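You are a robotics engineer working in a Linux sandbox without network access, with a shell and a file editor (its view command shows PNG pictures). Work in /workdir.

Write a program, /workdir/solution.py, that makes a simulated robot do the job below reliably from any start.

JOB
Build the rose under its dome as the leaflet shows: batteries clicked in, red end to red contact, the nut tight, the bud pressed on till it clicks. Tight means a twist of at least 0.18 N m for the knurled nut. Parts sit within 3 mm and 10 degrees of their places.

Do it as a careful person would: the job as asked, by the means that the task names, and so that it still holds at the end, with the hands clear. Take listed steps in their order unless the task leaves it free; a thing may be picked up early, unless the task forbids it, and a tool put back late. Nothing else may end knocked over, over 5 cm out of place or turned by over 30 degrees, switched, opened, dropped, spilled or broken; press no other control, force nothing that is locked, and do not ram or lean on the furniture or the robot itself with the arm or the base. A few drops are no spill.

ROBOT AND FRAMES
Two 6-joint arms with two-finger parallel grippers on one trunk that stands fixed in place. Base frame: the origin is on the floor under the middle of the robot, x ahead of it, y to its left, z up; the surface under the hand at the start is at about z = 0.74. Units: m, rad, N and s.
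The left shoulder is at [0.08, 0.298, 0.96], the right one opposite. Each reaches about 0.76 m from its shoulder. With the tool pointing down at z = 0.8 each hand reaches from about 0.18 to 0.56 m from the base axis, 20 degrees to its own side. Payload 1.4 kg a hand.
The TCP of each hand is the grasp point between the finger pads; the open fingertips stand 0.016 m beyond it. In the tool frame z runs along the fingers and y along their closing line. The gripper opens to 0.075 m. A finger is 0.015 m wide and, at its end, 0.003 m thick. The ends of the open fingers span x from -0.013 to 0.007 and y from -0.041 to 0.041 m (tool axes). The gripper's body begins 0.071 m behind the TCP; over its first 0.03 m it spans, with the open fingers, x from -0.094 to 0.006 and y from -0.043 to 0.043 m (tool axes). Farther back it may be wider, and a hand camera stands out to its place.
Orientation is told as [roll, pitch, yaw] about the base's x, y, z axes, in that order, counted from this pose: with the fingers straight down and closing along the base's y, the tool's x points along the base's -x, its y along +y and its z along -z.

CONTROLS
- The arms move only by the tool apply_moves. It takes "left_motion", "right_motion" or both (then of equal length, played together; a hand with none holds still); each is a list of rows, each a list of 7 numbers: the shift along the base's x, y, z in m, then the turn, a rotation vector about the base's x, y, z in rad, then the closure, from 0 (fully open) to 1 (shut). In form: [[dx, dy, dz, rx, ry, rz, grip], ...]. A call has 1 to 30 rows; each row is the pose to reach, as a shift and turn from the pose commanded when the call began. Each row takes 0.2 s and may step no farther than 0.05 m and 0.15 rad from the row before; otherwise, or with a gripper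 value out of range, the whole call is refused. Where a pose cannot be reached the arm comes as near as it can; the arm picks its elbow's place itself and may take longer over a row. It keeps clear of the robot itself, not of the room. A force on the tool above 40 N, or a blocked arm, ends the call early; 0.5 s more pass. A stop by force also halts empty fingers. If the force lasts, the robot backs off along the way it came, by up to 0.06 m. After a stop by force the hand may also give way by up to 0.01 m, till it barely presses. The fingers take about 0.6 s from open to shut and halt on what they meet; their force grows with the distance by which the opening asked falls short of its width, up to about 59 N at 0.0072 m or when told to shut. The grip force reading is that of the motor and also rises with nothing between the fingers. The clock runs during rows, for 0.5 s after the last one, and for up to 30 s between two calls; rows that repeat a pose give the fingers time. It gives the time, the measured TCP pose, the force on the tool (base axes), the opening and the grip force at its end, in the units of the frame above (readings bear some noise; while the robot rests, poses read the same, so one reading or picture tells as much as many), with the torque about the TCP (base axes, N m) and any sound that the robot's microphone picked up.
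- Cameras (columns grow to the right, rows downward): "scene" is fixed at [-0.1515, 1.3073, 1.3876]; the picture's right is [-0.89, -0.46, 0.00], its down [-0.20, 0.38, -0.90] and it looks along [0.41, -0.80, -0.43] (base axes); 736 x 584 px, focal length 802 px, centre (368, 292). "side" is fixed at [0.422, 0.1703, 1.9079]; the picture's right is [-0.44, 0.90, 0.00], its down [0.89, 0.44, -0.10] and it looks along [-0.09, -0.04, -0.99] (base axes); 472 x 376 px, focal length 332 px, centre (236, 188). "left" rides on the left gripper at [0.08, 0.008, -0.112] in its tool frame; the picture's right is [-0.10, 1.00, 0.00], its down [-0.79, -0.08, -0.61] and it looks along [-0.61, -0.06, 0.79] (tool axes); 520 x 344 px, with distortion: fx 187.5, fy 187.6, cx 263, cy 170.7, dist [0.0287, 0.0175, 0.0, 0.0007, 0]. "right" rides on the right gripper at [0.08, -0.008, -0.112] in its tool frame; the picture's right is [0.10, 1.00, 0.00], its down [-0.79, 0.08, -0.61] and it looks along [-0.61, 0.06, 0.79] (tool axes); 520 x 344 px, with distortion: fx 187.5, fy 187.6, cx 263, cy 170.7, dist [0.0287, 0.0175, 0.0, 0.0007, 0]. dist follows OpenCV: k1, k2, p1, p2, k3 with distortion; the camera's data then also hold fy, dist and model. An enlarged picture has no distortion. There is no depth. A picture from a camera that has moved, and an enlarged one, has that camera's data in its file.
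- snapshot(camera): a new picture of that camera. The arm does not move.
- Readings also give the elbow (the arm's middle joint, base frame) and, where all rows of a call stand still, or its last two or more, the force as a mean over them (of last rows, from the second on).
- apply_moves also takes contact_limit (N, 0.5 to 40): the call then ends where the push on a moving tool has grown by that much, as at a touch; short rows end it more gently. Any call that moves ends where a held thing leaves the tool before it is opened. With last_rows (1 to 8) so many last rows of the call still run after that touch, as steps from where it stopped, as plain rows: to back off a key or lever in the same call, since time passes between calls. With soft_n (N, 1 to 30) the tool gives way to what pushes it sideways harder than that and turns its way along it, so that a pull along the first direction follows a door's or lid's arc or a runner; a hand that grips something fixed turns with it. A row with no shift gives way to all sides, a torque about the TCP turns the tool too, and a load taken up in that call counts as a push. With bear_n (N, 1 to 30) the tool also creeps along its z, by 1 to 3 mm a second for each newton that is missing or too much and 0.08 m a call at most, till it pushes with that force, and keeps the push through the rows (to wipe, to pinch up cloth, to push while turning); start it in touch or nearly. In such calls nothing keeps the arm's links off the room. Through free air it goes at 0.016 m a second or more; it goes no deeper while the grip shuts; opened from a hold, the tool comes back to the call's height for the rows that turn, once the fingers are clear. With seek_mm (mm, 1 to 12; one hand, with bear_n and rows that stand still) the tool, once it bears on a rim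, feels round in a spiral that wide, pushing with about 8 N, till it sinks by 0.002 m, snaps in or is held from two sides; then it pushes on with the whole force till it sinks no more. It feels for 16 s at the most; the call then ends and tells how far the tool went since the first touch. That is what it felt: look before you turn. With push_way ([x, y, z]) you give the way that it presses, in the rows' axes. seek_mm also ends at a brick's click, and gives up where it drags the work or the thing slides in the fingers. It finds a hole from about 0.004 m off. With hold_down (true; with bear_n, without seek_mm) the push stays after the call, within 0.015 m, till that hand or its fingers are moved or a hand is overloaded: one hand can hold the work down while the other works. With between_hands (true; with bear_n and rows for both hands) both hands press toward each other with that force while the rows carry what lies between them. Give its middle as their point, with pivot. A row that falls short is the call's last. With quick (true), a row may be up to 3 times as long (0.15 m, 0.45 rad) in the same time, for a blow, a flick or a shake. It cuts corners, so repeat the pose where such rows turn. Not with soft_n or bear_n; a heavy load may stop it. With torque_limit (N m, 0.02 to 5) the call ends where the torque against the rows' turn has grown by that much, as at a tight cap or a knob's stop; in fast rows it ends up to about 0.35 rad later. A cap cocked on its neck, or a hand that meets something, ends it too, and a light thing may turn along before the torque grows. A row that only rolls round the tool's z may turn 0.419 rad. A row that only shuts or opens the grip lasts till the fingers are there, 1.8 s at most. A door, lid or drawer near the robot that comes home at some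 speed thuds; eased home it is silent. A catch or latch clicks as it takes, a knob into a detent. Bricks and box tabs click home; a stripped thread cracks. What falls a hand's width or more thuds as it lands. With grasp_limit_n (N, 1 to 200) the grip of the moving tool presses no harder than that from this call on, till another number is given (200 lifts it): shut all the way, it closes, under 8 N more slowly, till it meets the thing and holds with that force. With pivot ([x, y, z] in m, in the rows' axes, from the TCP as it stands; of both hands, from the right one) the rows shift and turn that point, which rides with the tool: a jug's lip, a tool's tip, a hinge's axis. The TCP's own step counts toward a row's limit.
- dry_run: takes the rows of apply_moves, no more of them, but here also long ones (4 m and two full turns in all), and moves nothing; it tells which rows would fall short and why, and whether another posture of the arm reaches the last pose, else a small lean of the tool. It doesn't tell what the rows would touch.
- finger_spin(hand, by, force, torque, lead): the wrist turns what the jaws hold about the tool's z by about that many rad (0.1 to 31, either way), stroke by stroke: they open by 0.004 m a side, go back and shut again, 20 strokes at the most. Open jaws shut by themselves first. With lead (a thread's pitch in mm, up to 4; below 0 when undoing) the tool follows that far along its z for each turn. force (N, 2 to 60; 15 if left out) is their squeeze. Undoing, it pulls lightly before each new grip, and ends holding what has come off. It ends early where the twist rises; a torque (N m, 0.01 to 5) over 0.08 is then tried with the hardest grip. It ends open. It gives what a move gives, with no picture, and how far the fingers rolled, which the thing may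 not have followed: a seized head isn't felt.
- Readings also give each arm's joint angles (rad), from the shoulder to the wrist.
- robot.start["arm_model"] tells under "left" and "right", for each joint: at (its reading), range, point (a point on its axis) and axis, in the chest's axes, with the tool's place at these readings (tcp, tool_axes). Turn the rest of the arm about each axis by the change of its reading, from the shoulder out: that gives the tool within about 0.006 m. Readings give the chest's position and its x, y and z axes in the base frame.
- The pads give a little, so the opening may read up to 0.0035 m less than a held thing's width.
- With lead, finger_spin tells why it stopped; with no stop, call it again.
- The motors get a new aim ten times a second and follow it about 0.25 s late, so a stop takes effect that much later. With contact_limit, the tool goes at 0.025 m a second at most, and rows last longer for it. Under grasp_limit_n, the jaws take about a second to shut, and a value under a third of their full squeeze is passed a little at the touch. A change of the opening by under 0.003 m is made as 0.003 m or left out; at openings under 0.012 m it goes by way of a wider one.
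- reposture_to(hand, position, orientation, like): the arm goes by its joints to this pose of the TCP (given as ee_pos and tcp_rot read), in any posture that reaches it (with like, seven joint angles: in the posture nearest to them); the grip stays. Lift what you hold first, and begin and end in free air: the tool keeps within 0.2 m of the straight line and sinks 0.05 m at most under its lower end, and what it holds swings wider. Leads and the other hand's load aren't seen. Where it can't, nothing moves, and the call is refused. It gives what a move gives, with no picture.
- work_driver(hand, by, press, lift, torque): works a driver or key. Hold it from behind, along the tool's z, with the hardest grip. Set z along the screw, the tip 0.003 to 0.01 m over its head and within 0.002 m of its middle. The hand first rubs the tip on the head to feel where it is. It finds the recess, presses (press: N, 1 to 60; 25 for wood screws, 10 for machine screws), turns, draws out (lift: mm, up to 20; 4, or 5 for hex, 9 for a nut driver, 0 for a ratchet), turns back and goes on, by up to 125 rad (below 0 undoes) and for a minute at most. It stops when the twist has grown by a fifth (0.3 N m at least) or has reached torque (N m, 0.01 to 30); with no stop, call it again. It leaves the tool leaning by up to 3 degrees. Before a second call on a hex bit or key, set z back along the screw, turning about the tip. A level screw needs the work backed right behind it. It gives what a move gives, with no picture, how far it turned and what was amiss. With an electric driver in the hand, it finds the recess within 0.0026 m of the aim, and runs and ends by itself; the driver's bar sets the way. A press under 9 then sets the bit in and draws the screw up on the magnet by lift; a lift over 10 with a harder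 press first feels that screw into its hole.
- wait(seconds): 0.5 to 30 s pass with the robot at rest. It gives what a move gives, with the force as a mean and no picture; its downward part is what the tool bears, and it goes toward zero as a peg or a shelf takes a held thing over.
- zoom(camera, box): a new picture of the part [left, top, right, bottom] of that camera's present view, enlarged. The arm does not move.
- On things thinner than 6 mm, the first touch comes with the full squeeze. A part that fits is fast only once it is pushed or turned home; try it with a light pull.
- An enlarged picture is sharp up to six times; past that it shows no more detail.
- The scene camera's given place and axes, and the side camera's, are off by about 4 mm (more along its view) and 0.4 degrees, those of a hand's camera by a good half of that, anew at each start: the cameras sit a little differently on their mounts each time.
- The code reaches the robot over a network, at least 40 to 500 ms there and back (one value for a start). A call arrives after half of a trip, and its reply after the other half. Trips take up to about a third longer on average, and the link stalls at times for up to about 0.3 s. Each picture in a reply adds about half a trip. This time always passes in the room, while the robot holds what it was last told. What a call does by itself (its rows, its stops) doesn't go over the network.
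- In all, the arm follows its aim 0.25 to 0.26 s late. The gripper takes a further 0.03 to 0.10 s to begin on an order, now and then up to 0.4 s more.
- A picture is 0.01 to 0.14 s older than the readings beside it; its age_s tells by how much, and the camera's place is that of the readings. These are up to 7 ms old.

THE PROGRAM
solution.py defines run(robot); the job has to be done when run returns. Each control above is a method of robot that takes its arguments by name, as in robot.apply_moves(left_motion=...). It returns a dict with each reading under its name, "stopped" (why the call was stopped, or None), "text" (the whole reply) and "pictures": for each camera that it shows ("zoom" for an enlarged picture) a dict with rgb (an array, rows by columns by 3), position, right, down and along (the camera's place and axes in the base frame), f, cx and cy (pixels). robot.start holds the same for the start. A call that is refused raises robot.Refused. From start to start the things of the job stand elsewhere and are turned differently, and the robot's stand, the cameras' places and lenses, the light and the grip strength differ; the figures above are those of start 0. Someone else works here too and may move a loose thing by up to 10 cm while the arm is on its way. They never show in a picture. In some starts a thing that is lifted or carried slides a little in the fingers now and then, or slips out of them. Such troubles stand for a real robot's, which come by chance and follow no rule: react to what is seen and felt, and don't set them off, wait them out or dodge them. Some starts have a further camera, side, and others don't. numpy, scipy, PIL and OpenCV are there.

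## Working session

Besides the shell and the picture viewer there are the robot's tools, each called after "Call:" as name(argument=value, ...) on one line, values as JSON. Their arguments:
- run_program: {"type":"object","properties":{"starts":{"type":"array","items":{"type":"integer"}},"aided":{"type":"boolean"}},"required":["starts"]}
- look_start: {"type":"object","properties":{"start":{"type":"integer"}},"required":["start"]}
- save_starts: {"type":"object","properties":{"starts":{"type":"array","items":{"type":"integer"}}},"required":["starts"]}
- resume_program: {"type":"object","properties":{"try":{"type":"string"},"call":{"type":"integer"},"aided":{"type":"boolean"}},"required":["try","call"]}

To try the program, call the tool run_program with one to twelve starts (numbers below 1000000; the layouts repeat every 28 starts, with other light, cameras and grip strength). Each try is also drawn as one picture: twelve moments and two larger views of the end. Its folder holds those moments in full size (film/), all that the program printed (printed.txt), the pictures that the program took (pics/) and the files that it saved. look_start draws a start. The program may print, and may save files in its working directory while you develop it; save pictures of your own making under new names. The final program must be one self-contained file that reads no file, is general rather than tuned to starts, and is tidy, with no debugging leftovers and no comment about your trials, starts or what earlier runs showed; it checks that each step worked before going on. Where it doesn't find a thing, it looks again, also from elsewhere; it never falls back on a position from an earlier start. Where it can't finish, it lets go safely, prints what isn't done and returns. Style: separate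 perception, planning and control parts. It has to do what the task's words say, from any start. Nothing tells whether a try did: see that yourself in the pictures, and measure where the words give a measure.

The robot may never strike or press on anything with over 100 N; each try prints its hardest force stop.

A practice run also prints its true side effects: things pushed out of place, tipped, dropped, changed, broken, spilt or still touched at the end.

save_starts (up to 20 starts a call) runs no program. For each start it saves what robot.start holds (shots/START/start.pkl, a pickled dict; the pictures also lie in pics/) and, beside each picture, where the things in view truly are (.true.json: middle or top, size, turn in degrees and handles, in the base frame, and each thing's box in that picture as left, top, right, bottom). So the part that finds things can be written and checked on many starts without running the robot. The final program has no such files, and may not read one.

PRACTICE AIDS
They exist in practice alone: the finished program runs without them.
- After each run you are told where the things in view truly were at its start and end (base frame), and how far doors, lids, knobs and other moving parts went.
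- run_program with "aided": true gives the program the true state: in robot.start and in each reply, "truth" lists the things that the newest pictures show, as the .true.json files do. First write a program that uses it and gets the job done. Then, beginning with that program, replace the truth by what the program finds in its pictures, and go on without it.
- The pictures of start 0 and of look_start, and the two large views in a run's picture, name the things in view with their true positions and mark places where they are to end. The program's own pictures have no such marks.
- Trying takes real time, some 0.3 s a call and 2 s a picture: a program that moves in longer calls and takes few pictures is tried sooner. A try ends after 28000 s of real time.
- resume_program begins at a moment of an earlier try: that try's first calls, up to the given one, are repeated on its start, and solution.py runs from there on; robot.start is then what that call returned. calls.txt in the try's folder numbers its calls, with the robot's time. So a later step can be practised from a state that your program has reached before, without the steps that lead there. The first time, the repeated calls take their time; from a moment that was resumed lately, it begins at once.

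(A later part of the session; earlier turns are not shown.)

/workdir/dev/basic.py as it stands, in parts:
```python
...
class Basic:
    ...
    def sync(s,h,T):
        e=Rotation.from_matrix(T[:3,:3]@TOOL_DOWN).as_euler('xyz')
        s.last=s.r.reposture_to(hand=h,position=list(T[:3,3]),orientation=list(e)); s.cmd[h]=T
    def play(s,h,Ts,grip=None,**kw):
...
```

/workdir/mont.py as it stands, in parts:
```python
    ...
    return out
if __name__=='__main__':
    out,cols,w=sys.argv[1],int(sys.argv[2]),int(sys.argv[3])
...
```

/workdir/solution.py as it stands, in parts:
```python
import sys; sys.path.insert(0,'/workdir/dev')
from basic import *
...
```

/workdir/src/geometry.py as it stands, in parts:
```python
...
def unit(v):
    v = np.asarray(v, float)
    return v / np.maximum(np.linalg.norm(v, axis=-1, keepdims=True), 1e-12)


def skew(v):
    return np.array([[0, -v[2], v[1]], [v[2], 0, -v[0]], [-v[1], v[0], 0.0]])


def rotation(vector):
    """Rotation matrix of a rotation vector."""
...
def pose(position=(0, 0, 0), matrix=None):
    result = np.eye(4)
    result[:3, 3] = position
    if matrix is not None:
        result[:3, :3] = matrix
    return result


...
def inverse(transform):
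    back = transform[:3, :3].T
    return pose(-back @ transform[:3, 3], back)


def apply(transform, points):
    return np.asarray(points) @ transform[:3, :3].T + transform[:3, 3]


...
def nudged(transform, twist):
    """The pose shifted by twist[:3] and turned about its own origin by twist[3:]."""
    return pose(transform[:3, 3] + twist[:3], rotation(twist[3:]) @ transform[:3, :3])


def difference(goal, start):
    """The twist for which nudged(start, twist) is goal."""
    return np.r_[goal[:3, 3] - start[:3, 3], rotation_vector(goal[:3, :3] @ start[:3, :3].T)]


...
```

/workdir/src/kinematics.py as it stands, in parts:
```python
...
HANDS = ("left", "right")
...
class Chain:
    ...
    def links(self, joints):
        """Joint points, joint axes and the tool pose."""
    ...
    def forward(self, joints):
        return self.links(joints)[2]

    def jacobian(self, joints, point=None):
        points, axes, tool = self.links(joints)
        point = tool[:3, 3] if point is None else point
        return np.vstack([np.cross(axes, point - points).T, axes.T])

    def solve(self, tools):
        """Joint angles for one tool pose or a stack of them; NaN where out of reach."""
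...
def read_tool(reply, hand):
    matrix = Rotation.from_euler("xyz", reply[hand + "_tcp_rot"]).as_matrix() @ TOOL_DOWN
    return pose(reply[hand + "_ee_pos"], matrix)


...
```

View /workdir/tmp/a.jpg

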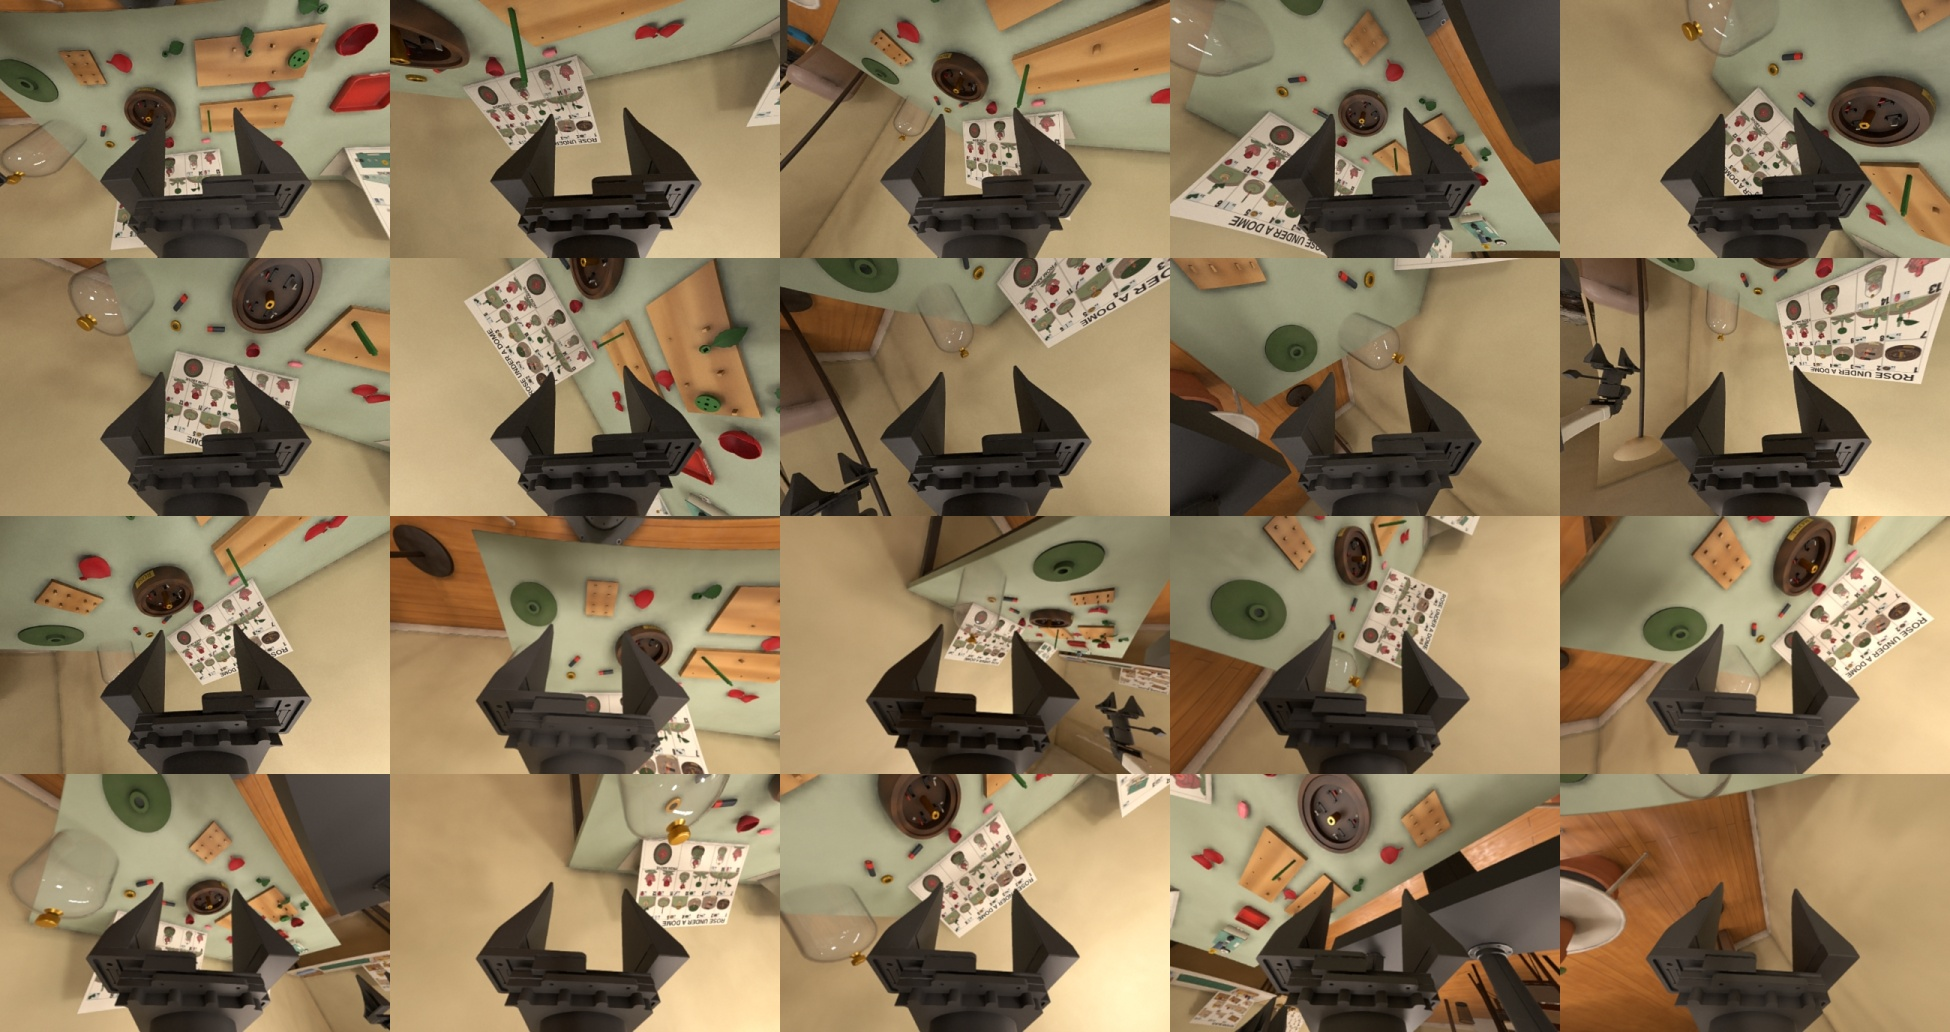

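```bash
cd /workdir; cat > dev/sfm.py <<'E'
import sys; sys.path.insert(0,'/workdir/dev')
from basic import *
import cv2, itertools
from scipy.sparse import coo_matrix
from scipy.sparse.linalg import spsolve
def campose(p):
    R=np.c_[p['right'],p['down'],p['along']]; u,_,vt=np.linalg.svd(R); return pose(p['position'],u@vt)
def norm_pts(p,uv):
    K=np.array([[p['f'],0,p['cx']],[0,p.get('fy',p['f']),p['cy']],[0,0,1]])
    return cv2.undistortPointsIter((uv+OFF).reshape(-1,1,2).astype(np.float64),K,np.array(p.get('dist',np.zeros(5)),float),None,None,(3,20,1e-9)).reshape(-1,2)
OFF=0.5
def features(log):
    sift=cv2.SIFT_create(contrastThreshold=0.02,enable_precise_upscale=True)
    masks={}
    for h in HANDS:
        g=np.array([cv2.cvtColor(e['pic']['rgb'],cv2.COLOR_RGB2GRAY) for e in log if e['cam']==h and e['box'] is None])
        if len(g): masks[h]=cv2.erode((np.percentile(g,75,axis=0)>95).astype(np.uint8),np.ones((9,9)))
    for e in log:
        g=cv2.cvtColor(e['pic']['rgb'],cv2.COLOR_RGB2GRAY)
        k,d=sift.detectAndCompute(g,masks.get(e['cam']) if e['box'] is None else None)
        e['uv']=np.array([x.pt for x in k]).reshape(-1,2); e['sz']=np.array([x.size for x in k])
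        e['d']=np.sqrt(d/d.sum(1,keepdims=True)) if len(k) else np.zeros((0,128),np.float32)
        e['x']=norm_pts(e['pic'],e['uv']) if len(k) else np.zeros((0,2)); e['T']=campose(e['pic'])
def match(a,b):
    if len(a['d'])<8 or len(b['d'])<8: return None
    S=a['d']@b['d'].T; j=S.argmax(1); s1=S[np.arange(len(j)),j]; back=S.argmax(0); S[np.arange(len(j)),j]=0; s2=S.max(1)
    ok=((2-2*s1)<0.64*(2-2*s2))&(back[j]==np.arange(len(j)))
    i=np.nonzero(ok)[0]; j=j[i]
    if len(i)<12: return None
    E,m=cv2.findEssentialMat(a['x'][i],b['x'][j],np.eye(3),cv2.RANSAC,0.999,1.0/min(a['pic']['f'],b['pic']['f']))
    if m is None or m.sum()<12: return None
    m=m.ravel()>0; return i[m],j[m]
def tracks(log):
    par={}
    def find(x):
        while par.setdefault(x,x)!=x: par[x]=par[par[x]]; x=par[x]
        return x
    for a,b in itertools.combinations(range(len(log)),2):
        if log[a]['cam']==log[b]['cam'] and log[a]['cam'] not in HANDS: continue
        m=match(log[a],log[b])
        if m is None: continue
        for i,j in zip(*m): par[find((a,i))]=find((b,j))
    g={}
    for x in list(par): g.setdefault(find(x),[]).append(x)
    return [t for t in g.values() if len(t)>=3 and len({a for a,_ in t})==len(t)]
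def tri(Ts,xs):
    A=np.zeros((3,3)); b=np.zeros(3); ds=[]
    for T,x in zip(Ts,xs):
        d=unit(T[:3,:3]@np.r_[x,1]); M=np.eye(3)-np.outer(d,d); A+=M; b+=M@T[:3,3]; ds.append(d)
    return np.linalg.solve(A+1e-9*np.eye(3),b), np.linalg.eigvalsh(A)[0]/len(xs)
def ba(log,tr):
    key={}; 
    for k,e in enumerate(log): e['ci']=key.setdefault(k if e['cam'] in HANDS else e['cam'],len(key))
    T0=np.zeros((len(key),4,4)); sig=np.zeros((len(key),6))
    for e in log: T0[e['ci']]=e['T']; sig[e['ci']]=[.02]*3+[.1]*3 if e['cam'] in HANDS else [.004]*3+[.007]*3
    T=T0.copy(); X=[]; obs=[]
    for t in tr:
        x,w=tri([log[a]['T'] for a,_ in t],[log[a]['x'][i] for a,i in t])
        if w<0.004 or min((x-log[a]['T'][:3,3])@log[a]['T'][:3,2] for a,_ in t)<0.05: continue
        for a,i in t: obs.append((log[a]['ci'],len(X),*log[a]['x'][i],log[a]['pic']['f']/max(1,log[a]['sz'][i]/4)))
        X.append(x)
    X=np.array(X); obs=np.array(obs); c=obs[:,0].astype(int); p=obs[:,1].astype(int); n=len(T)
    for it,sc in enumerate([20,20,10,10,5,3,2,1,1,.5,.5,.4,.4,.4,.4,.4,.4,.4]):
        d=X[p]-T[c,:3,3]; R=T[c,:3,:3]; y=np.einsum('nji,nj->ni',R,d); y[:,2]=np.maximum(y[:,2],.03)
        r=(y[:,:2]/y[:,2:]-obs[:,2:4])*obs[:,4:]; err=np.linalg.norm(r,axis=1)
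        w=1/np.sqrt(1+(err/sc)**2)/max(sc/2,.2)
        Jp=np.zeros((len(r),2,3)); Jp[:,0,0]=Jp[:,1,1]=1/y[:,2]; Jp[:,:,2]=-y[:,:2]/y[:,2:]**2; Jp*=(obs[:,4]*w)[:,None,None]
        JX=np.einsum('nij,nkj->nik',Jp,R); Jw=np.cross(JX,d[:,None,:])
        J=np.concatenate([-JX,Jw,JX],2); cols=np.concatenate([c[:,None]*6+np.arange(6),6*n+p[:,None]*3+np.arange(3)],1)
        A=coo_matrix((J.ravel(),(np.repeat(np.arange(2*len(r)),9),np.repeat(cols,2,0).ravel())),shape=(2*len(r),6*n+3*len(X))).tocsr()
        H=(A.T@A).tolil(); g=A.T@(r*w[:,None]).ravel()
        pr=np.array([difference(T[k],T0[k]) for k in range(n)])
        g[:6*n]+=(pr/sig**2).ravel(); H.setdiag(H.diagonal()+np.r_[(1/sig**2).ravel(),np.full(3*len(X),30.)])
        s=-spsolve(H.tocsc(),g)
        T=np.array([nudged(T[k],s[6*k:6*k+6]) for k in range(n)]); X=X+s[6*n:].reshape(-1,3)
    print('pts',len(X),'obs',len(obs),'median err',np.median(err),'inl',(err<1).mean())
    return T,X,obs[err<1.2]
if __name__=='__main__':
    run=sys.argv[1]; log=pickle.load(open(run+'/log.pkl','rb')); t=time.time()
    features(log); tr=tracks(log); print(len(tr),time.time()-t)
    T,X,obs=ba(log,tr)
    for e in log:
        e['Tt']=T[e['ci']]; e['n']=(obs[:,0]==e['ci']).sum(); e.pop('d'); e['pic'].pop('rgb')
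    pickle.dump((log,T,X,obs),open(run+'/sfm.pkl','wb'))
    for e in log[::3]:
        if e['box'] is None:
            d=difference(e['Tt'],e['T']); print(e['cam'],e['n'],(d[:3]*1e3).round(1),(d[3:]/DEG).round(2))
E
export OMP_NUM_THREADS=1; python3 dev/sfm.py runs/006_start28 > tmp/o28 & python3 dev/sfm.py runs/006_start0; wait; head -2 tmp/o28
```

```text
1513 118.26686024665833
pts 1178 obs 7513 median err 0.2663308868686662 inl 0.7924930121123386
scene 141 [ 2.2 -2.6 -0.2] [-0.1  -0.55  0.04]
left 45 [-6.   2.2  2.4] [-0.2  -1.83  0.75]
left 60 [-4.8 -2.3  2.4] [-0.81 -1.05  0.46]
left 0 [0. 0. 0.] [0. 0. 0.]
left 61 [-5.6 -0.5  0. ] [-0.62 -1.93  0.68]
left 68 [-5.5  4.6  0.5] [-1.31 -1.69 -0.03]
left 59 [-1.3 -2.9  4.4] [-0.1  -1.76  0.98]
left 85 [-6.2 -2.7 -5.3] [-1.01 -1.06  0.79]
left 36 [-3.6 -1.8  2. ] [-0.35 -1.06  0.81]
left 15 [-1.2  3.3  4.7] [-0.5  -0.53 -0.09]
left 50 [-5.  -0.9  1.1] [-0.66 -1.57  0.71]
left 46 [-4.9  4.5  1.5] [-0.65 -0.65  0.24]
left 21 [-1.7  7.  -0.7] [-1.67 -0.64  0.2 ]
left 56 [-3.7  1.7  3. ] [-0.52 -1.43  0.43]
left 97 [ 1.3 -2.3  1.8] [-0.97 -1.62  0.89]
left 96 [-5.6  5.2  0.2] [-1.51 -1.19 -0.42]
right 61 [4.  1.5 5.3] [ 1.85  3.52 -0.81]
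right 74 [-2.   5.9 -1.8] [ 2.48  2.73 -1.36]
right 0 [0. 0. 0.] [0. 0. 0.]
right 66 [ 1.3 -3.2  0.3] [-0.87  2.8  -1.51]
right 134 [ 9.3 -5.4 -3.7] [-2.01  1.27 -1.16]
right 107 [ 3.1 -2.3 -9.9] [-0.56  2.88 -1.11]
right 73 [ 3.7 -2.  -8.1] [-0.08  1.49 -0.14]
right 0 [0. 0. 0.] [0. 0. 0.]
right 126 [ 0.1 -0.4 -2.5] [ 0.41  2.71 -0.24]
right 57 [ 3.5 -4.4 -1.3] [-1.64  1.66 -1.83]
right 150 [ 2.8 -7.7 -4.7] [-2.03  2.82 -1.17]
right 100 [ 1.  -3.3  1.8] [-1.11  3.   -1.53]
right 42 [  3.9   7.6 -11.5] [ 3.58  1.99 -0.81]
right 28 [ 2.5 -7.7  1. ] [-2.75  2.08 -1.71]
right 87 [-1.3  3.  -1.6] [ 1.63  3.23 -0.85]
1264 85.33116006851196
pts 1025 obs 6271 median err 0.25151096300199005 inl 0.7907829692234093
```

```bash
cd /workdir; cat > dev/fitflex.py <<'E'
import sys; sys.path.insert(0,'/workdir/dev')
from sfm import *
from scipy.optimize import least_squares
def torques(c,q):
    P,A,T=c.links(q)
    com=[(1,1.47,(P[1]+P[2])/2),(2,0.98,(P[2]+P[3])/2),(3,0.47,(P[3]+P[4])/2),(4,0.40,(P[4]+P[5])/2),(5,0.7,apply(T,[-0.044,0,-0.09]))]
    tau=np.zeros(6)
    for k,m,x in com:
        for j in range(k+1): tau[j]+=A[j]@np.cross(x-P[j],[0,0,-9.81*m])
    return tau
for run in sys.argv[1:]:
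    log,T,X,obs=pickle.load(open(run+'/sfm.pkl','rb'))
    D={}
    for h in HANDS:
        c=CHAINS[h]; L=[e for e in log if e['cam']==h]
        Ms=[inverse(read_tool(e['state'],h))@e['T'] for e in L]
        M=pose(np.mean([m[:3,3] for m in Ms],0),Rotation.from_matrix([m[:3,:3] for m in Ms]).mean().as_matrix())
        print(h,'mount',M[:3,3],M[:3,:3].T.ravel(),'spread',np.std([difference(m,M) for m in Ms],0))
        D[h]=[]
        for e in L:
            if e['n']<35: continue
            q=c.solve(e['T']@inverse(M)); o=obs[obs[:,0]==e['ci']]; Tt=e['Tt']
            d=X[o[:,1].astype(int)]-Tt[:3,3]; y=d@Tt[:3,:3]
            Jp=np.zeros((len(y),2,3)); Jp[:,0,0]=Jp[:,1,1]=1/y[:,2]; Jp[:,:,2]=-y[:,:2]/y[:,2:]**2; Jp*=o[:,4,None,None]/0.3
            JX=Jp@Tt[:3,:3].T; J=np.concatenate([-JX,np.cross(JX,d[:,None,:])],2).reshape(-1,6)
            C=np.linalg.inv(J.T@J)+np.diag([.0003]*3+[.0005]*3)**2
            D[h].append(dict(q=q,tau=torques(c,q),Tt=Tt,W=np.linalg.cholesky(np.linalg.inv(C)).T,M=M,qc=c.solve(e['cmd'][h])))
    def model(p,h,d,feat):
        p=p.reshape(-1,6); dq=p[1]+sum(p[2+i]*f(d) for i,f in enumerate(feat))
        return CHAINS[h].forward(d['q']+dq)@d['M']@pose(p[0,:3],rotation(p[0,3:]))
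    F={'tau':lambda d:d['tau'],'sgn':lambda d:np.tanh(d['tau']/0.03),'dir':lambda d:np.sign(d['qc']-d['q']),'q':lambda d:d['q']-JOINT_HOME,'s':lambda d:np.sin(d['q']),'c':lambda d:np.cos(d['q'])}
    for names in ([],['tau'],['tau','sgn'],['tau','sgn','dir'],['tau','sgn','q'],['tau','sgn','s','c']):
        feat=[F[n] for n in names]; k=6*(2+len(feat))
        def res(p,raw=False):
            G=pose(p[:3],rotation(p[3:6])); out=[]
            for i,h in enumerate(HANDS):
                for d in D[h]:
                    Tt=d['Tt'].copy(); Tt[:3,3]=(Tt[:3,3]-[.4,0,.8])*(1+p[6])+[.4,0,.8]
                    r=difference(model(p[7+i*k:7+(i+1)*k],h,d,feat),G@Tt); out.append(r if raw else d['W']@r)
            return np.array(out) if raw else np.r_[np.ravel(out),p/0.03]
        s=least_squares(res,np.zeros(7+2*k),loss='soft_l1',x_scale=0.01,max_nfev=15)
        r=res(s.x,True); print(names,'cost',round(s.cost),'n',r.size,'mad',(np.median(abs(r),0)*1.48*[1e3,1e3,1e3,1/DEG,1/DEG,1/DEG]).round(2))
        if len(names) in(2,3): print(s.x[:7]); print(np.c_[s.x[7:7+k].reshape(-1,6),s.x[7+k:].reshape(-1,6)])
E
export OMP_NUM_THREADS=1; python3 dev/fitflex.py runs/006_start28 > tmp/o28 & python3 dev/fitflex.py runs/006_start0; wait; cat tmp/o28
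```

```text
left mount [ 0.0799  0.0082 -0.1119] [-0.097   0.9953  0.     -0.7874 -0.0767 -0.6116 -0.6088 -0.0593  0.7911] spread [0.0007 0.0006 0.0004 0.001  0.0007 0.0007]
right mount [ 0.0797 -0.0079 -0.1116] [ 0.0976  0.9952 -0.0003 -0.7873  0.077  -0.6117 -0.6088  0.06    0.7911] spread [0.0002 0.0003 0.0002 0.001  0.0009 0.0008]
[] cost 1220 n 420 mad [1.23 1.38 1.4  0.21 0.21 0.23]
['tau'] cost 982 n 420 mad [0.86 1.4  0.96 0.11 0.1  0.2 ]
['tau', 'sgn'] cost 1131 n 420 mad [1.06 1.39 1.56 0.12 0.16 0.18]
[-0.0232 -0.0009  0.0019 -0.0007  0.0192 -0.0178  0.0033]
[[-0.0021 -0.0005 -0.004  -0.0031  0.0045 -0.0031  0.0005 -0.0004 -0.0018  0.0026 -0.0105  0.0102]
 [ 0.0143 -0.0061 -0.0006 -0.0192 -0.012   0.0055 -0.0259  0.0042  0.0027  0.0199 -0.0211  0.0145]
 [-0.      0.0017  0.0025  0.0023  0.0008 -0.      0.      0.0003  0.0005  0.0059 -0.0007  0.    ]
 [ 0.     -0.0061 -0.0006 -0.0017  0.0028 -0.      0.      0.0019  0.0027  0.0199  0.0045  0.    ]]
['tau', 'sgn', 'dir'] cost 1059 n 420 mad [0.89 1.22 1.03 0.13 0.15 0.14]
[-0.0241  0.0002  0.001   0.0001  0.0197 -0.0163  0.0029]
[[-0.002  -0.0015 -0.0042 -0.0044  0.0038 -0.0026  0.0001 -0.0011 -0.0011  0.0021 -0.0101  0.0111]
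 [ 0.0124 -0.0064 -0.0004 -0.018  -0.0125  0.0047 -0.0232  0.0034  0.0023  0.0185 -0.0207  0.015 ]
 [ 0.      0.0014  0.0033  0.0006  0.0006 -0.     -0.      0.0009  0.0014  0.0043 -0.0013  0.    ]
 [-0.     -0.0064 -0.0004 -0.0038  0.0031 -0.     -0.      0.0008  0.0023  0.0185  0.0043 -0.    ]
 [-0.0013 -0.0003 -0.0005 -0.0008 -0.0002 -0.0003 -0.0014 -0.0003  0.0009  0.001   0.0001 -0.0005]]
['tau', 'sgn', 'q'] cost 845 n 420 mad [0.74 0.96 1.07 0.08 0.1  0.14]
[-0.0248 -0.0017  0.0014 -0.0011  0.0209 -0.0262 -0.0014]
[[-0.0022 -0.0008 -0.0028 -0.004   0.0049 -0.0033  0.0003 -0.0007 -0.0013  0.002  -0.0106  0.0101]
 [ 0.0255  0.0004  0.0064 -0.0343 -0.0131  0.006  -0.032  -0.0054  0.0141  0.0153 -0.0213  0.0155]
 [-0.      0.0015 -0.     -0.0001 -0.0074 -0.      0.      0.0013 -0.0001 -0.0026 -0.0051 -0.    ]
 [-0.      0.0004  0.0064  0.0003  0.0022 -0.     -0.      0.0019  0.0141  0.0118  0.0024 -0.    ]
 [-0.0053 -0.0136 -0.0076 -0.008  -0.0065  0.0001 -0.0015 -0.0144 -0.0115 -0.0111 -0.008  -0.0003]]
['tau', 'sgn', 's', 'c'] cost 947 n 420 mad [0.62 1.23 1.29 0.08 0.14 0.16]
left mount [ 0.08    0.0076 -0.1118] [-0.0971  0.9953 -0.001  -0.7873 -0.0774 -0.6117 -0.6089 -0.0586  0.7911] spread [0.0005 0.0007 0.0003 0.0009 0.0011 0.0007]
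right mount [ 0.0796 -0.0078 -0.1115] [ 0.0976  0.9952 -0.001  -0.787   0.0766 -0.6122 -0.6092  0.0606  0.7907] spread [0.0002 0.0003 0.0002 0.001  0.0012 0.0008]
[] cost 847 n 396 mad [1.51 1.49 1.68 0.23 0.2  0.22]
['tau'] cost 1626 n 396 mad [2.86 2.68 3.51 0.3  0.35 0.33]
['tau', 'sgn'] cost 983 n 396 mad [1.69 2.13 1.82 0.21 0.2  0.27]
[-0.0173  0.0032  0.0001  0.0012  0.013  -0.0133  0.0008]
[[-0.0012 -0.0019 -0.0086 -0.0088  0.0056 -0.0015  0.0029  0.0015  0.0037 -0.003  -0.0075  0.0112]
 [ 0.0059 -0.0069 -0.0015 -0.0145 -0.0095  0.0047 -0.0208  0.0057  0.0015  0.0149 -0.0176  0.0138]
 [-0.      0.0014  0.0021  0.0009  0.0001 -0.     -0.      0.0003  0.0013  0.0053 -0.0003  0.    ]
 [ 0.     -0.0069 -0.0015 -0.0024  0.0027 -0.      0.      0.0031  0.0015  0.0149  0.0017  0.    ]]
['tau', 'sgn', 'dir'] cost 682 n 396 mad [1.33 1.74 1.61 0.12 0.17 0.15]
[-0.0307  0.0021  0.0047 -0.0007  0.0255 -0.022  -0.0038]
[[-0.0012 -0.0001 -0.0064 -0.0057  0.0083 -0.0018  0.0035  0.0008  0.0038 -0.0049 -0.0087  0.0127]
 [ 0.0154 -0.0027 -0.0021 -0.0239 -0.0143  0.0067 -0.0284  0.0042  0.0045  0.0224 -0.022   0.0158]
 [ 0.      0.0012  0.0032  0.0025  0.0011 -0.      0.      0.0005 -0.0002  0.0036  0.0036 -0.    ]
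 [ 0.     -0.0027 -0.0021  0.0007  0.0028 -0.     -0.      0.0037  0.0045  0.0224  0.0045 -0.    ]
 [-0.0014 -0.0006 -0.0007 -0.0011 -0.0016 -0.0001 -0.0011  0.0005  0.0006 -0.     -0.0001 -0.0001]]
['tau', 'sgn', 'q'] cost 610 n 396 mad [0.97 1.16 1.59 0.13 0.19 0.14]
[-0.0289  0.0002  0.0047 -0.0022  0.0242 -0.0287 -0.0072]
[[-0.0014  0.0003 -0.0061 -0.0044  0.0087 -0.0028  0.0035  0.0009  0.0054 -0.0031 -0.0082  0.0125]
 [ 0.0262  0.0056  0.0022 -0.0365 -0.0138  0.0077 -0.0337  0.0027  0.0071  0.0184 -0.0203  0.0154]
 [ 0.     -0.      0.0012 -0.0037  0.006   0.      0.     -0.0006  0.0014 -0.0017  0.0022  0.    ]
 [-0.      0.0056  0.0022  0.0028  0.0026  0.     -0.      0.0021  0.0071  0.0184  0.0011 -0.    ]
 [-0.0062 -0.0049 -0.01   -0.0107 -0.0002 -0.0004 -0.0012  0.0009 -0.0125 -0.0117 -0.0092 -0.0013]]
['tau', 'sgn', 's', 'c'] cost 625 n 396 mad [0.96 1.24 1.59 0.12 0.18 0.17]
```

```bash
cd /workdir; cat > dev/pba.py <<'E'
import sys; sys.path.insert(0,'/workdir/dev')
from sfm import *
def torques(c,q):
    P,A,T=c.links(q)
    com=[(1,1.47,(P[1]+P[2])/2),(2,0.98,(P[2]+P[3])/2),(3,0.47,(P[3]+P[4])/2),(4,0.40,(P[4]+P[5])/2),(5,0.7,apply(T,[-0.044,0,-0.09]))]
    tau=np.zeros(6)
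    for k,m,x in com:
        for j in range(k+1): tau[j]+=A[j]@np.cross(x-P[j],[0,0,-9.81*m])
    return tau
F={'tau':(lambda d:d['tau'],.01),'sgn':(lambda d:np.tanh(d['tau']/0.03)*[0,0,0,1,1,0],.01),'dir':(lambda d:np.tanh((d['qc']-d['q'])/0.002),.005),'q':(lambda d:d['q']-JOINT_HOME,.02),'s':(lambda d:np.sin(d['q']),.02),'c':(lambda d:np.cos(d['q']),.02),'e':(lambda d:(d['qc']-d['q']),.5)}
def solve(run,names,slack=1e-5,verbose=False):
    log,T,X,obs=pickle.load(open(run+'/sfm.pkl','rb'))
    cams={e['ci']:e for e in log}; n=len(cams); k=6*(2+len(names))
    for h in HANDS:
        c=CHAINS[h]; L=[e for e in log if e['cam']==h]
        Ms=[inverse(read_tool(e['state'],h))@e['T'] for e in L]
        M=pose(np.median([m[:3,3] for m in Ms],0),Rotation.from_matrix([m[:3,:3] for m in Ms]).mean().as_matrix())
        for e in L:
            e['q']=c.solve(e['T']@inverse(M)); e['tau']=torques(c,e['q']); e['qc']=c.solve(e['cmd'][h]); e['M']=M
            e['B']=np.hstack([np.eye(6)]+[np.diag(F[x][0](e)) for x in names])
    N=2*k+6*n; p=np.zeros(N)
    sig=np.r_[np.tile(np.r_[[.003]*3,[.005]*3,[.03]*6,np.repeat([F[x][1] for x in names],6)],2),np.concatenate([[slack]*6 if cams[i]['cam'] in HANDS else [.006]*3+[.01]*3 for i in range(n)])]
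    c=obs[:,0].astype(int); pi=obs[:,1].astype(int)
    for it,sc in enumerate([10,5,3,2,1,1,.5,.5,.5,.5,.5,.5]):
        G=np.zeros((6*n,N))
        for i,e in cams.items():
            s=slice(2*k+6*i,2*k+6*i+6)
            if e['cam'] not in HANDS: T[i]=nudged(e['T'],p[s]); G[6*i:6*i+6,s]=np.eye(6); continue
            o=k*HANDS.index(e['cam']); ch=CHAINS[e['cam']]; q=e['q']+e['B']@p[o+6:o+k]+p[s]
            T[i]=ch.forward(q)@e['M']@pose(p[o:o+3],rotation(p[o+3:o+6])); J=ch.jacobian(q,T[i][:3,3])
            G[6*i:6*i+6,s]=J; G[6*i:6*i+6,o+6:o+k]=J@e['B']; G[6*i:6*i+6,o:o+6]=np.kron(np.eye(2),T[i][:3,:3])
        if it==0:
            for j in range(len(X)):
                m=pi==j
                if m.sum()>1: X[j]=tri(T[c[m]],obs[m,2:4])[0]
        d=X[pi]-T[c,:3,3]; R=T[c,:3,:3]; y=np.einsum('nji,nj->ni',R,d); y[:,2]=np.maximum(y[:,2],.03)
        r=(y[:,:2]/y[:,2:]-obs[:,2:4])*obs[:,4:]; err=np.linalg.norm(r,axis=1)
        w=1/np.sqrt(1+(err/sc)**2)/max(sc/2,.2)
        Jp=np.zeros((len(r),2,3)); Jp[:,0,0]=Jp[:,1,1]=1/y[:,2]; Jp[:,:,2]=-y[:,:2]/y[:,2:]**2; Jp*=(obs[:,4]*w)[:,None,None]
        JX=np.einsum('nij,nkj->nik',Jp,R); Jc=np.concatenate([-JX,np.cross(JX,d[:,None,:])],2); rw=r*w[:,None]
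        V=np.tile(np.eye(3)*10.,(len(X),1,1)); np.add.at(V,pi,JX.transpose(0,2,1)@JX); Vi=np.linalg.inv(V)
        gx=np.zeros((len(X),3)); np.add.at(gx,pi,np.einsum('nij,ni->nj',JX,rw))
        U=np.zeros((n,6,6)); np.add.at(U,c,Jc.transpose(0,2,1)@Jc); gc=np.zeros((n,6)); np.add.at(gc,c,np.einsum('nij,ni->nj',Jc,rw))
        W=np.zeros((n,len(X),6,3)); np.add.at(W,(c,pi),Jc.transpose(0,2,1)@JX)
        Y=(W@Vi).transpose(0,2,1,3).reshape(6*n,-1); W=W.transpose(0,2,1,3).reshape(6*n,-1)
        S=-Y@W.T
        for i in range(n): S[6*i:6*i+6,6*i:6*i+6]+=U[i]
        H=G.T@S@G+np.diag(1/sig**2); s=-np.linalg.solve(H,G.T@(gc.ravel()-Y@gx.ravel())+p/sig**2)
        p+=s; X-=np.einsum('nij,nj->ni',Vi,gx+(W.T@(G@s)).reshape(-1,3))
    print(names,slack,'med',round(np.median(err),4),'cost',round(np.log(1+(err/.5)**2).sum()))
    if verbose:
        sd=np.sqrt(np.diag(np.linalg.inv(H)))
        print((np.c_[p[:k].reshape(-1,6),p[k:2*k].reshape(-1,6),sd[:k].reshape(-1,6)]*1e3).round(1))
        print('fixed',p[2*k:2*k+12]*1e3,'slack rms',(np.std([p[2*k+6*i:2*k+6*i+6] for i,e in cams.items() if e['cam'] in HANDS and e['n']>40],0)*1e3).round(2))
    return log,T,X,p,k
if __name__=='__main__':
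    run=sys.argv[1]
    solve(run,[],.05)
    for names in ([],['tau'],['tau','sgn'],['tau','sgn','dir'],['tau','sgn','e'],['tau','sgn','q'],['tau','sgn','s','c']): solve(run,names)
    solve(run,['tau','sgn','dir','q'],verbose=True)
    solve(run,['tau','sgn','dir'],.002,verbose=True)
E
export OMP_NUM_THREADS=1; python3 dev/pba.py runs/006_start28 > tmp/o28 & python3 dev/pba.py runs/006_start0; wait; cat tmp/o28
```

```text
[] 0.05 med 0.2066 cost 1991
[] 1e-05 med 0.4521 cost 5310
['tau'] 1e-05 med 0.3754 cost 4316
['tau', 'sgn'] 1e-05 med 0.3581 cost 4108
['tau', 'sgn', 'dir'] 1e-05 med 0.3146 cost 3534
['tau', 'sgn', 'e'] 1e-05 med 0.3114 cost 3354
['tau', 'sgn', 'q'] 1e-05 med 0.3487 cost 3974
['tau', 'sgn', 's', 'c'] 1e-05 med 0.338 cost 3803
['tau', 'sgn', 'dir', 'q'] 1e-05 med 0.3058 cost 3384
[[ -1.   -1.7  -1.9  -3.7   0.7   0.5  -1.6  -0.9  -0.8   3.6  -1.9   0.2   0.6   0.1   0.1   0.2   3.    3.8]
 [ 25.1  10.7   4.5 -34.8 -12.5  13.3 -32.5  -4.7  44.7  17.2 -20.2  29.1   0.4   1.5   2.3   0.7   0.1   4.8]
 [  0.   -0.2   1.5   3.1  -3.4   0.    0.    1.8  -2.5   2.6  -7.5  -0.   10.    0.2   0.4   0.7   1.5  10. ]
 [  0.    0.    0.   -0.    0.2   0.    0.    0.    0.    3.6   2.    0.   10.   10.   10.    0.1   0.1  10. ]
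 [ -1.3  -0.   -0.1   0.1  -0.5  -0.9  -1.7  -0.5   0.1   0.1  -0.3  -1.5   0.    0.    0.1   0.1   0.1   0.1]
 [ -3.8   4.   -4.8  -6.   -9.5  -0.5  -0.6 -14.4  -9.1  -8.7 -10.1   0.3   0.2   1.8   0.5   0.7   0.6   0.1]]
fixed [ 40.6299   1.3967   1.1771  -3.214   13.4233 -24.1713  21.9354  -5.3584  -4.7535   1.341   21.2187 -26.6333] slack rms [0. 0. 0. 0. 0. 0.]
['tau', 'sgn', 'dir'] 0.002 med 0.2126 cost 2091
[[ -1.2  -1.   -3.5  -4.    0.9   0.8  -1.5  -1.   -1.3   2.7  -2.4  -0.1   0.6   0.2   0.3   0.5   3.    3.8]
 [ 19.7  -0.   25.4 -29.6 -12.6  10.9 -29.3  -0.4  10.2  35.  -20.2  28.5   0.8   1.9   9.1   2.    0.8   4.9]
 [  0.    0.7  -2.3   5.9   9.7  -0.    0.    0.8   1.1   3.3   9.3   0.   10.    0.2   1.6   1.8   4.   10. ]
 [  0.    0.    0.    0.5   1.3   0.    0.    0.    0.    2.9   2.2   0.   10.   10.   10.    1.1   0.8  10. ]
 [ -1.3  -0.5  -1.   -1.3  -0.1  -0.7  -1.9  -1.3  -1.1  -0.3   0.   -0.8   0.5   0.5   0.6   0.7   0.6   0.4]]
fixed [ 30.3054   0.1479   3.0126  -1.8816   8.631  -18.9747  19.4989  -6.138   -2.8998   3.3691  19.549  -22.0812] slack rms [1.23 1.1  1.02 0.82 0.9  0.99]
[] 0.05 med 0.1979 cost 1585
[] 1e-05 med 0.4309 cost 4302
['tau'] 1e-05 med 0.3594 cost 3543
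['tau', 'sgn'] 1e-05 med 0.3448 cost 3416
['tau', 'sgn', 'dir'] 1e-05 med 0.3112 cost 2922
['tau', 'sgn', 'e'] 1e-05 med 0.3068 cost 2857
['tau', 'sgn', 'q'] 1e-05 med 0.3358 cost 3279
['tau', 'sgn', 's', 'c'] 1e-05 med 0.3323 cost 3174
['tau', 'sgn', 'dir', 'q'] 1e-05 med 0.2957 cost 2775
[[  0.3  -0.7  -5.5  -5.3   3.    1.6   1.8   0.6   5.4  -1.9   0.    0.3   0.6   0.1   0.1   0.2   3.    3.8]
 [ 24.7   7.5  10.2 -32.7 -12.7  14.  -32.9 -11.1  51.9  20.7 -19.8  32.    0.5   1.7   2.5   0.7   0.1   4.8]
 [  0.    0.4   0.4   4.6  -3.8  -0.    0.    2.2  -3.5   6.2 -13.2   0.   10.    0.3   0.4   0.7   1.6  10. ]
 [  0.    0.    0.   -0.1   0.5   0.    0.    0.    0.    3.5   2.    0.   10.   10.   10.    0.1   0.1  10. ]
 [ -1.9  -0.3  -0.2  -0.5  -1.4  -0.7  -1.8  -0.6  -0.   -0.1  -0.5  -1.7   0.    0.    0.1   0.1   0.1   0.1]
 [ -4.1  -1.3  -5.9  -4.3  -8.1   0.6   1.1 -16.   -9.   -5.6 -12.7   2.    0.3   1.9   0.5   0.7   0.7   0.1]]
fixed [ 34.5737  -4.0525  -4.633   -3.1416  27.2148 -30.6219  28.6094   1.7584  -8.8583   0.4191  22.3915 -27.7178] slack rms [0. 0. 0. 0. 0. 0.]
['tau', 'sgn', 'dir'] 0.002 med 0.2053 cost 1704
[[ -0.1  -0.2  -7.5  -5.2   3.8   2.4   1.3   0.7   4.9  -2.5   0.    0.4   0.6   0.2   0.3   0.5   3.    3.8]
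 [ 16.5  -2.4  25.2 -31.2 -12.9  13.2 -29.1  -2.   11.6  37.4 -20.5  28.5   0.9   2.    9.6   2.1   0.8   4.9]
 [  0.    0.7  -1.7   6.4   2.1  -0.    0.    0.8   0.7   3.2  14.3   0.   10.    0.2   1.7   2.1   4.1  10. ]
 [  0.    0.    0.   -0.2   2.2   0.    0.    0.    0.    3.8   1.3   0.   10.   10.   10.    1.2   0.8  10. ]
 [ -1.5  -0.8  -1.9  -1.2  -0.9  -0.4  -1.7  -1.4  -1.3  -0.5  -0.3  -1.2   0.5   0.5   0.6   0.7   0.6   0.4]]
fixed [ 25.2146  -0.9738  -2.105   -3.2054  23.6691 -23.5163  24.5307  -0.2143  -3.8418   1.7265  20.3262 -20.488 ] slack rms [1.5  1.12 1.1  1.   1.09 0.98]
```

```bash
cd /workdir; python3 - <<'E'
s=open('dev/pba.py').read()
s=s.replace("k=6*(2+len(names))","k=6*(3+len(names))")
s=s.replace("np.repeat([F[x][1] for x in names],6)]","np.repeat([F[x][1] for x in names],6),[.02]*3,[brot]*3]")
s=s.replace("slack=1e-5,verbose=False","slack=1e-5,verbose=False,brot=1e-5")
s=s.replace("p[o+6:o+k]+p[s]","p[o+6:o+k-6]+p[s]").replace("G[6*i:6*i+6,o+6:o+k]=J@e['B']","G[6*i:6*i+6,o+6:o+k-6]=J@e['B']")
s=s.replace("            G[6*i:6*i+6,s]=J;","            Bm=pose(ch.foot+p[o+k-6:o+k-3],rotation(p[o+k-3:o+k]))@pose(-ch.foot); T[i]=Bm@T[i]; G[6*i:6*i+6,o+k-6:o+k]=np.eye(6); G[6*i:6*i+3,o+k-3:o+k]=-skew(T[i][:3,3]-ch.foot)\n            G[6*i:6*i+6,s]=J;")
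s=s[:s.index("if __name__")]+'''if __name__=='__main__':
    run=sys.argv[1]
    for names in ([],['tau'],['tau','sgn'],['tau','e'],['tau','sgn','dir'],['tau','sgn','e'],['tau','sgn','e','dir'],['tau','sgn','e','q']): solve(run,names)
    solve(run,['tau','sgn','e'],verbose=True,brot=.02)
    solve(run,['tau','sgn','e','dir','q'],verbose=True)
    solve(run,['tau','sgn','e'],.001,verbose=True)
'''
open('dev/pba.py','w').write(s)
E
export OMP_NUM_THREADS=1; python3 dev/pba.py runs/006_start28 > tmp/o28 & python3 dev/pba.py runs/006_start0; wait; cat tmp/o28
```

```text
[] 1e-05 med 0.41 cost 4849
['tau'] 1e-05 med 0.3684 cost 4230
['tau', 'sgn'] 1e-05 med 0.3478 cost 4023
['tau', 'e'] 1e-05 med 0.3083 cost 3394
['tau', 'sgn', 'dir'] 1e-05 med 0.3113 cost 3477
['tau', 'sgn', 'e'] 1e-05 med 0.3043 cost 3305
['tau', 'sgn', 'e', 'dir'] 1e-05 med 0.3007 cost 3167
['tau', 'sgn', 'e', 'q'] 1e-05 med 0.2989 cost 3160
['tau', 'sgn', 'e'] 1e-05 med 0.3251 cost 3554
[[  -0.6   -2.4   -2.8   -3.7   -1.1    3.3   -5.7   -1.2   -1.9    3.4   17.4  -24.     0.3    0.1    0.1    0.2    1.3    1.7]
 [ 170.4    5.7   13.7  -34.   -12.5   17.   -60.5    0.6   23.4   28.7  -20.4   60.5    2.9    0.8    1.     0.6    0.1    2.1]
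 [   0.     0.8   -0.2    6.5   14.3    0.     0.     1.    -0.8    6.7    9.4   -0.    10.     0.     0.2    0.3    0.8   10. ]
 [   0.     0.     0.     0.3    0.1    0.     0.     0.     0.     2.6    1.8    0.    10.    10.    10.     0.1    0.1   10. ]
 [-337.3   -5.9  -15.9  -14.5 -134.2 -145.  -452.3  -70.6  -26.   -10.4 -183.  -215.8    9.5    4.7    5.5    7.1   12.9    9.7]
 [ -15.6   -1.1   -3.    -0.2  -15.1  157.3   -9.6   -3.7   -5.    -0.2  -12.7   40.5    4.7    4.4    4.1    4.2    5.     5. ]]
fixed [  5.2098   3.2296  -0.9872  -2.4038   0.5338 -12.8168  -2.8231  -2.6875   1.7306   1.9191   9.8919 -14.7484] slack rms [0. 0. 0. 0. 0. 0.]
['tau', 'sgn', 'e', 'dir', 'q'] 1e-05 med 0.2899 cost 3043
[[  -1.2   -2.9   -2.    -3.9    1.     0.8   -1.7   -1.7   -1.7    3.9   -1.7    0.5    0.6    0.1    0.1    0.2    3.     3.8]
 [   3.6   18.    -4.5  -32.8  -12.1   13.6   -8.1    6.1   29.    23.8  -20.6   29.8    4.4    1.7    2.4    0.8    0.1    4.8]
 [   0.     0.2    1.3    6.1   -4.6    0.     0.     0.6   -1.4    8.7    8.4    0.    10.     0.3    0.4    0.7    1.6   10. ]
 [   0.     0.     0.     0.2    0.2    0.     0.     0.     0.     2.     1.6    0.    10.    10.    10.     0.1    0.1   10. ]
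 [-249.7  -27.7  -33.3   -0.8 -175.4    5.2 -464.2  -34.4   28.1   65.9 -505.5 -361.3   17.     8.6    8.6   11.4   20.4   24.4]
 [  -0.3    0.1   -0.1   -0.4    0.1   -1.5   -0.    -0.3   -0.3   -0.9    2.3    0.9    0.1    0.1    0.1    0.1    0.1    0.2]
 [  -3.8    4.2    2.7    0.6   -9.5   -0.3    0.3    1.7   -0.3    0.4   -1.2    1.3    0.2    1.9    0.6    0.8    0.7    0.1]
 [ -22.4   -2.8   -0.6    0.    -0.    -0.    -6.9   -7.7   -2.5   -0.     0.    -0.     4.     3.8    3.8    0.     0.     0. ]]
fixed [-3.2379  1.7891  1.9649 -3.7273 14.957  -2.9978  5.8846 -0.8439 -1.6717  1.28   22.0365 -3.9507] slack rms [0. 0. 0. 0. 0. 0.]
['tau', 'sgn', 'e'] 0.001 med 0.214 cost 2107
[[  -1.4   -1.8   -3.    -3.7    0.9    0.9   -1.5   -1.3   -1.4    2.9   -2.3   -0.1    0.6    0.2    0.2    0.3    3.     3.8]
 [   4.2    5.1   10.9  -32.4  -12.1   12.4  -10.4    2.2   -1.1   36.9  -20.    30.     4.4    1.5    5.7    1.4    0.5    4.8]
 [   0.     0.8    0.     5.     9.4    0.     0.     1.     2.3    2.4   12.     0.    10.     0.1    1.     1.2    2.5   10. ]
 [   0.     0.     0.     0.2    1.1    0.     0.     0.     0.     2.8    1.5    0.    10.    10.    10.     0.7    0.5   10. ]
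 [-239.4  -19.3  -21.9  -67.3  -67.6  -94.2 -387.3 -130.9  -53.1  -12.7  -60.5 -125.8   48.9   28.6   33.3   38.4   49.4   30.9]
 [ -19.     0.3   -0.4    0.    -0.    -0.    -7.8   -3.2   -2.5   -0.     0.    -0.     4.     3.8    3.8    0.     0.     0. ]]
fixed [-3.3805  0.4811  2.5607 -2.3699 10.7883 -3.1903  5.8105 -0.2178 -2.2977  2.8753 21.2025 -5.0642] slack rms [1.02 0.48 0.4  0.36 0.6  0.65]
[] 1e-05 med 0.387 cost 3940
['tau'] 1e-05 med 0.3446 cost 3414
['tau', 'sgn'] 1e-05 med 0.3317 cost 3290
['tau', 'e'] 1e-05 med 0.3126 cost 2883
['tau', 'sgn', 'dir'] 1e-05 med 0.2984 cost 2830
['tau', 'sgn', 'e'] 1e-05 med 0.2932 cost 2770
['tau', 'sgn', 'e', 'dir'] 1e-05 med 0.2835 cost 2699
['tau', 'sgn', 'e', 'q'] 1e-05 med 0.2883 cost 2658
['tau', 'sgn', 'e'] 1e-05 med 0.2999 cost 2807
[[  -1.6   -1.6   -5.8   -4.2   10.7   -7.     0.9    0.4    4.4   -1.7    4.7   -5.6    0.4    0.1    0.1    0.2    1.7    2.2]
 [ 109.4    0.4   14.5  -31.6  -12.9    3.2  -35.3    3.9   17.5   29.1  -19.6   39.8    4.2    0.8    1.1    0.6    0.1    2.8]
 [   0.     1.    -0.2    6.8   13.5   -0.     0.     0.8   -0.4    5.9    5.7    0.    10.     0.     0.2    0.4    0.7   10. ]
 [   0.     0.     0.     0.     0.2    0.     0.     0.     0.     3.1    2.5    0.    10.    10.    10.     0.1    0.1   10. ]
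 [-430.6  -29.7  -20.4  -58.6 -205.5 -170.9 -416.8  -89.   -37.3  -14.9 -161.8 -191.3   10.2    4.9    5.9    7.6    8.9   10.9]
 [ -10.4   -0.4   -2.3    1.9  -23.3  103.2   -1.3   -5.8   -2.7    1.9  -16.9   22.9    4.9    4.6    3.9    4.2    4.6    6.3]]
fixed [  3.1781   1.1487  -1.4674  -0.8521   7.2293 -13.3214  -2.0121  -0.4779   1.9429   2.2054   6.8256 -10.9609] slack rms [0. 0. 0. 0. 0. 0.]
['tau', 'sgn', 'e', 'dir', 'q'] 1e-05 med 0.2827 cost 2601
[[  -0.2   -1.9   -5.8   -5.2    3.5    2.2    2.    -0.2    5.1   -1.5   -0.2    0.1    0.6    0.1    0.1    0.2    3.     3.8]
 [   0.3   12.7   -4.2  -29.8  -12.7   14.2   -5.9    5.5   28.6   23.8  -19.9   32.     5.1    1.7    2.6    0.8    0.1    4.8]
 [   0.     0.3    1.5    5.5    7.3   -0.     0.     0.9   -1.6    8.   -12.2    0.    10.     0.3    0.4    0.8    1.7   10. ]
 [   0.     0.     0.     0.4    0.5    0.     0.     0.     0.     3.2    2.     0.    10.    10.    10.     0.1    0.1   10. ]
 [-131.7  -65.2  -54.8  -92.  -263.9 -375.7 -251.    -6.2   18.4   17.2 -100.1 -158.4   22.8    9.4    7.8   10.4   16.1   26.6]
 [  -1.6    0.     0.1    0.2    0.3    1.7   -0.7   -0.6   -0.2   -0.2   -0.    -0.7    0.1    0.1    0.1    0.1    0.1    0.2]
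 [  -3.     5.3    2.1    1.    -2.5    0.5    0.4   -2.3   -2.1   -0.9  -11.6    2.     0.3    2.     0.7    0.7    0.7    0.1]
 [ -22.4   -2.1    1.8    0.    -0.    -0.    -7.7   -8.2    1.4   -0.     0.    -0.     4.     3.9    3.8    0.     0.     0. ]]
fixed [-5.6437  0.1284 -1.6865 -3.6693 27.1561 -7.0265  8.3588  0.7925  1.3915 -0.8649 23.2119 -4.0584] slack rms [0. 0. 0. 0. 0. 0.]
['tau', 'sgn', 'e'] 0.001 med 0.2065 cost 1724
[[  -0.4   -1.4   -6.9   -5.1    3.7    2.5    1.5    0.3    4.9   -2.2   -0.1    0.3    0.6    0.2    0.2    0.3    3.     3.8]
 [   1.1    5.2    7.6  -32.1  -12.4   14.5   -8.1    3.9   -5.2   40.4  -20.    31.4    5.2    1.7    6.1    1.5    0.5    4.8]
 [   0.     0.8    0.5    4.8    6.8   -0.     0.     0.9    2.4    2.1   15.8    0.    10.     0.1    1.     1.4    2.4   10. ]
 [   0.     0.     0.    -0.3    1.3    0.     0.     0.     0.     2.5    0.9    0.    10.    10.    10.     0.7    0.5   10. ]
 [-279.1  -48.5  -44.2  -75.7 -119.2  -71.  -360.5 -106.5  -49.4  -46.7  -62.7 -167.8   57.7   27.3   33.8   42.3   48.6   31.7]
 [ -20.8   -0.1    1.2    0.    -0.    -0.    -9.    -5.4   -1.    -0.     0.    -0.     4.     3.9    3.8    0.     0.     0. ]]
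fixed [-5.9128  1.1503 -1.2152 -3.3369 25.6955 -7.2025  8.5984 -0.6476  1.1973  0.9648 22.7707 -4.0308] slack rms [1.15 0.51 0.41 0.42 0.72 0.65]
```

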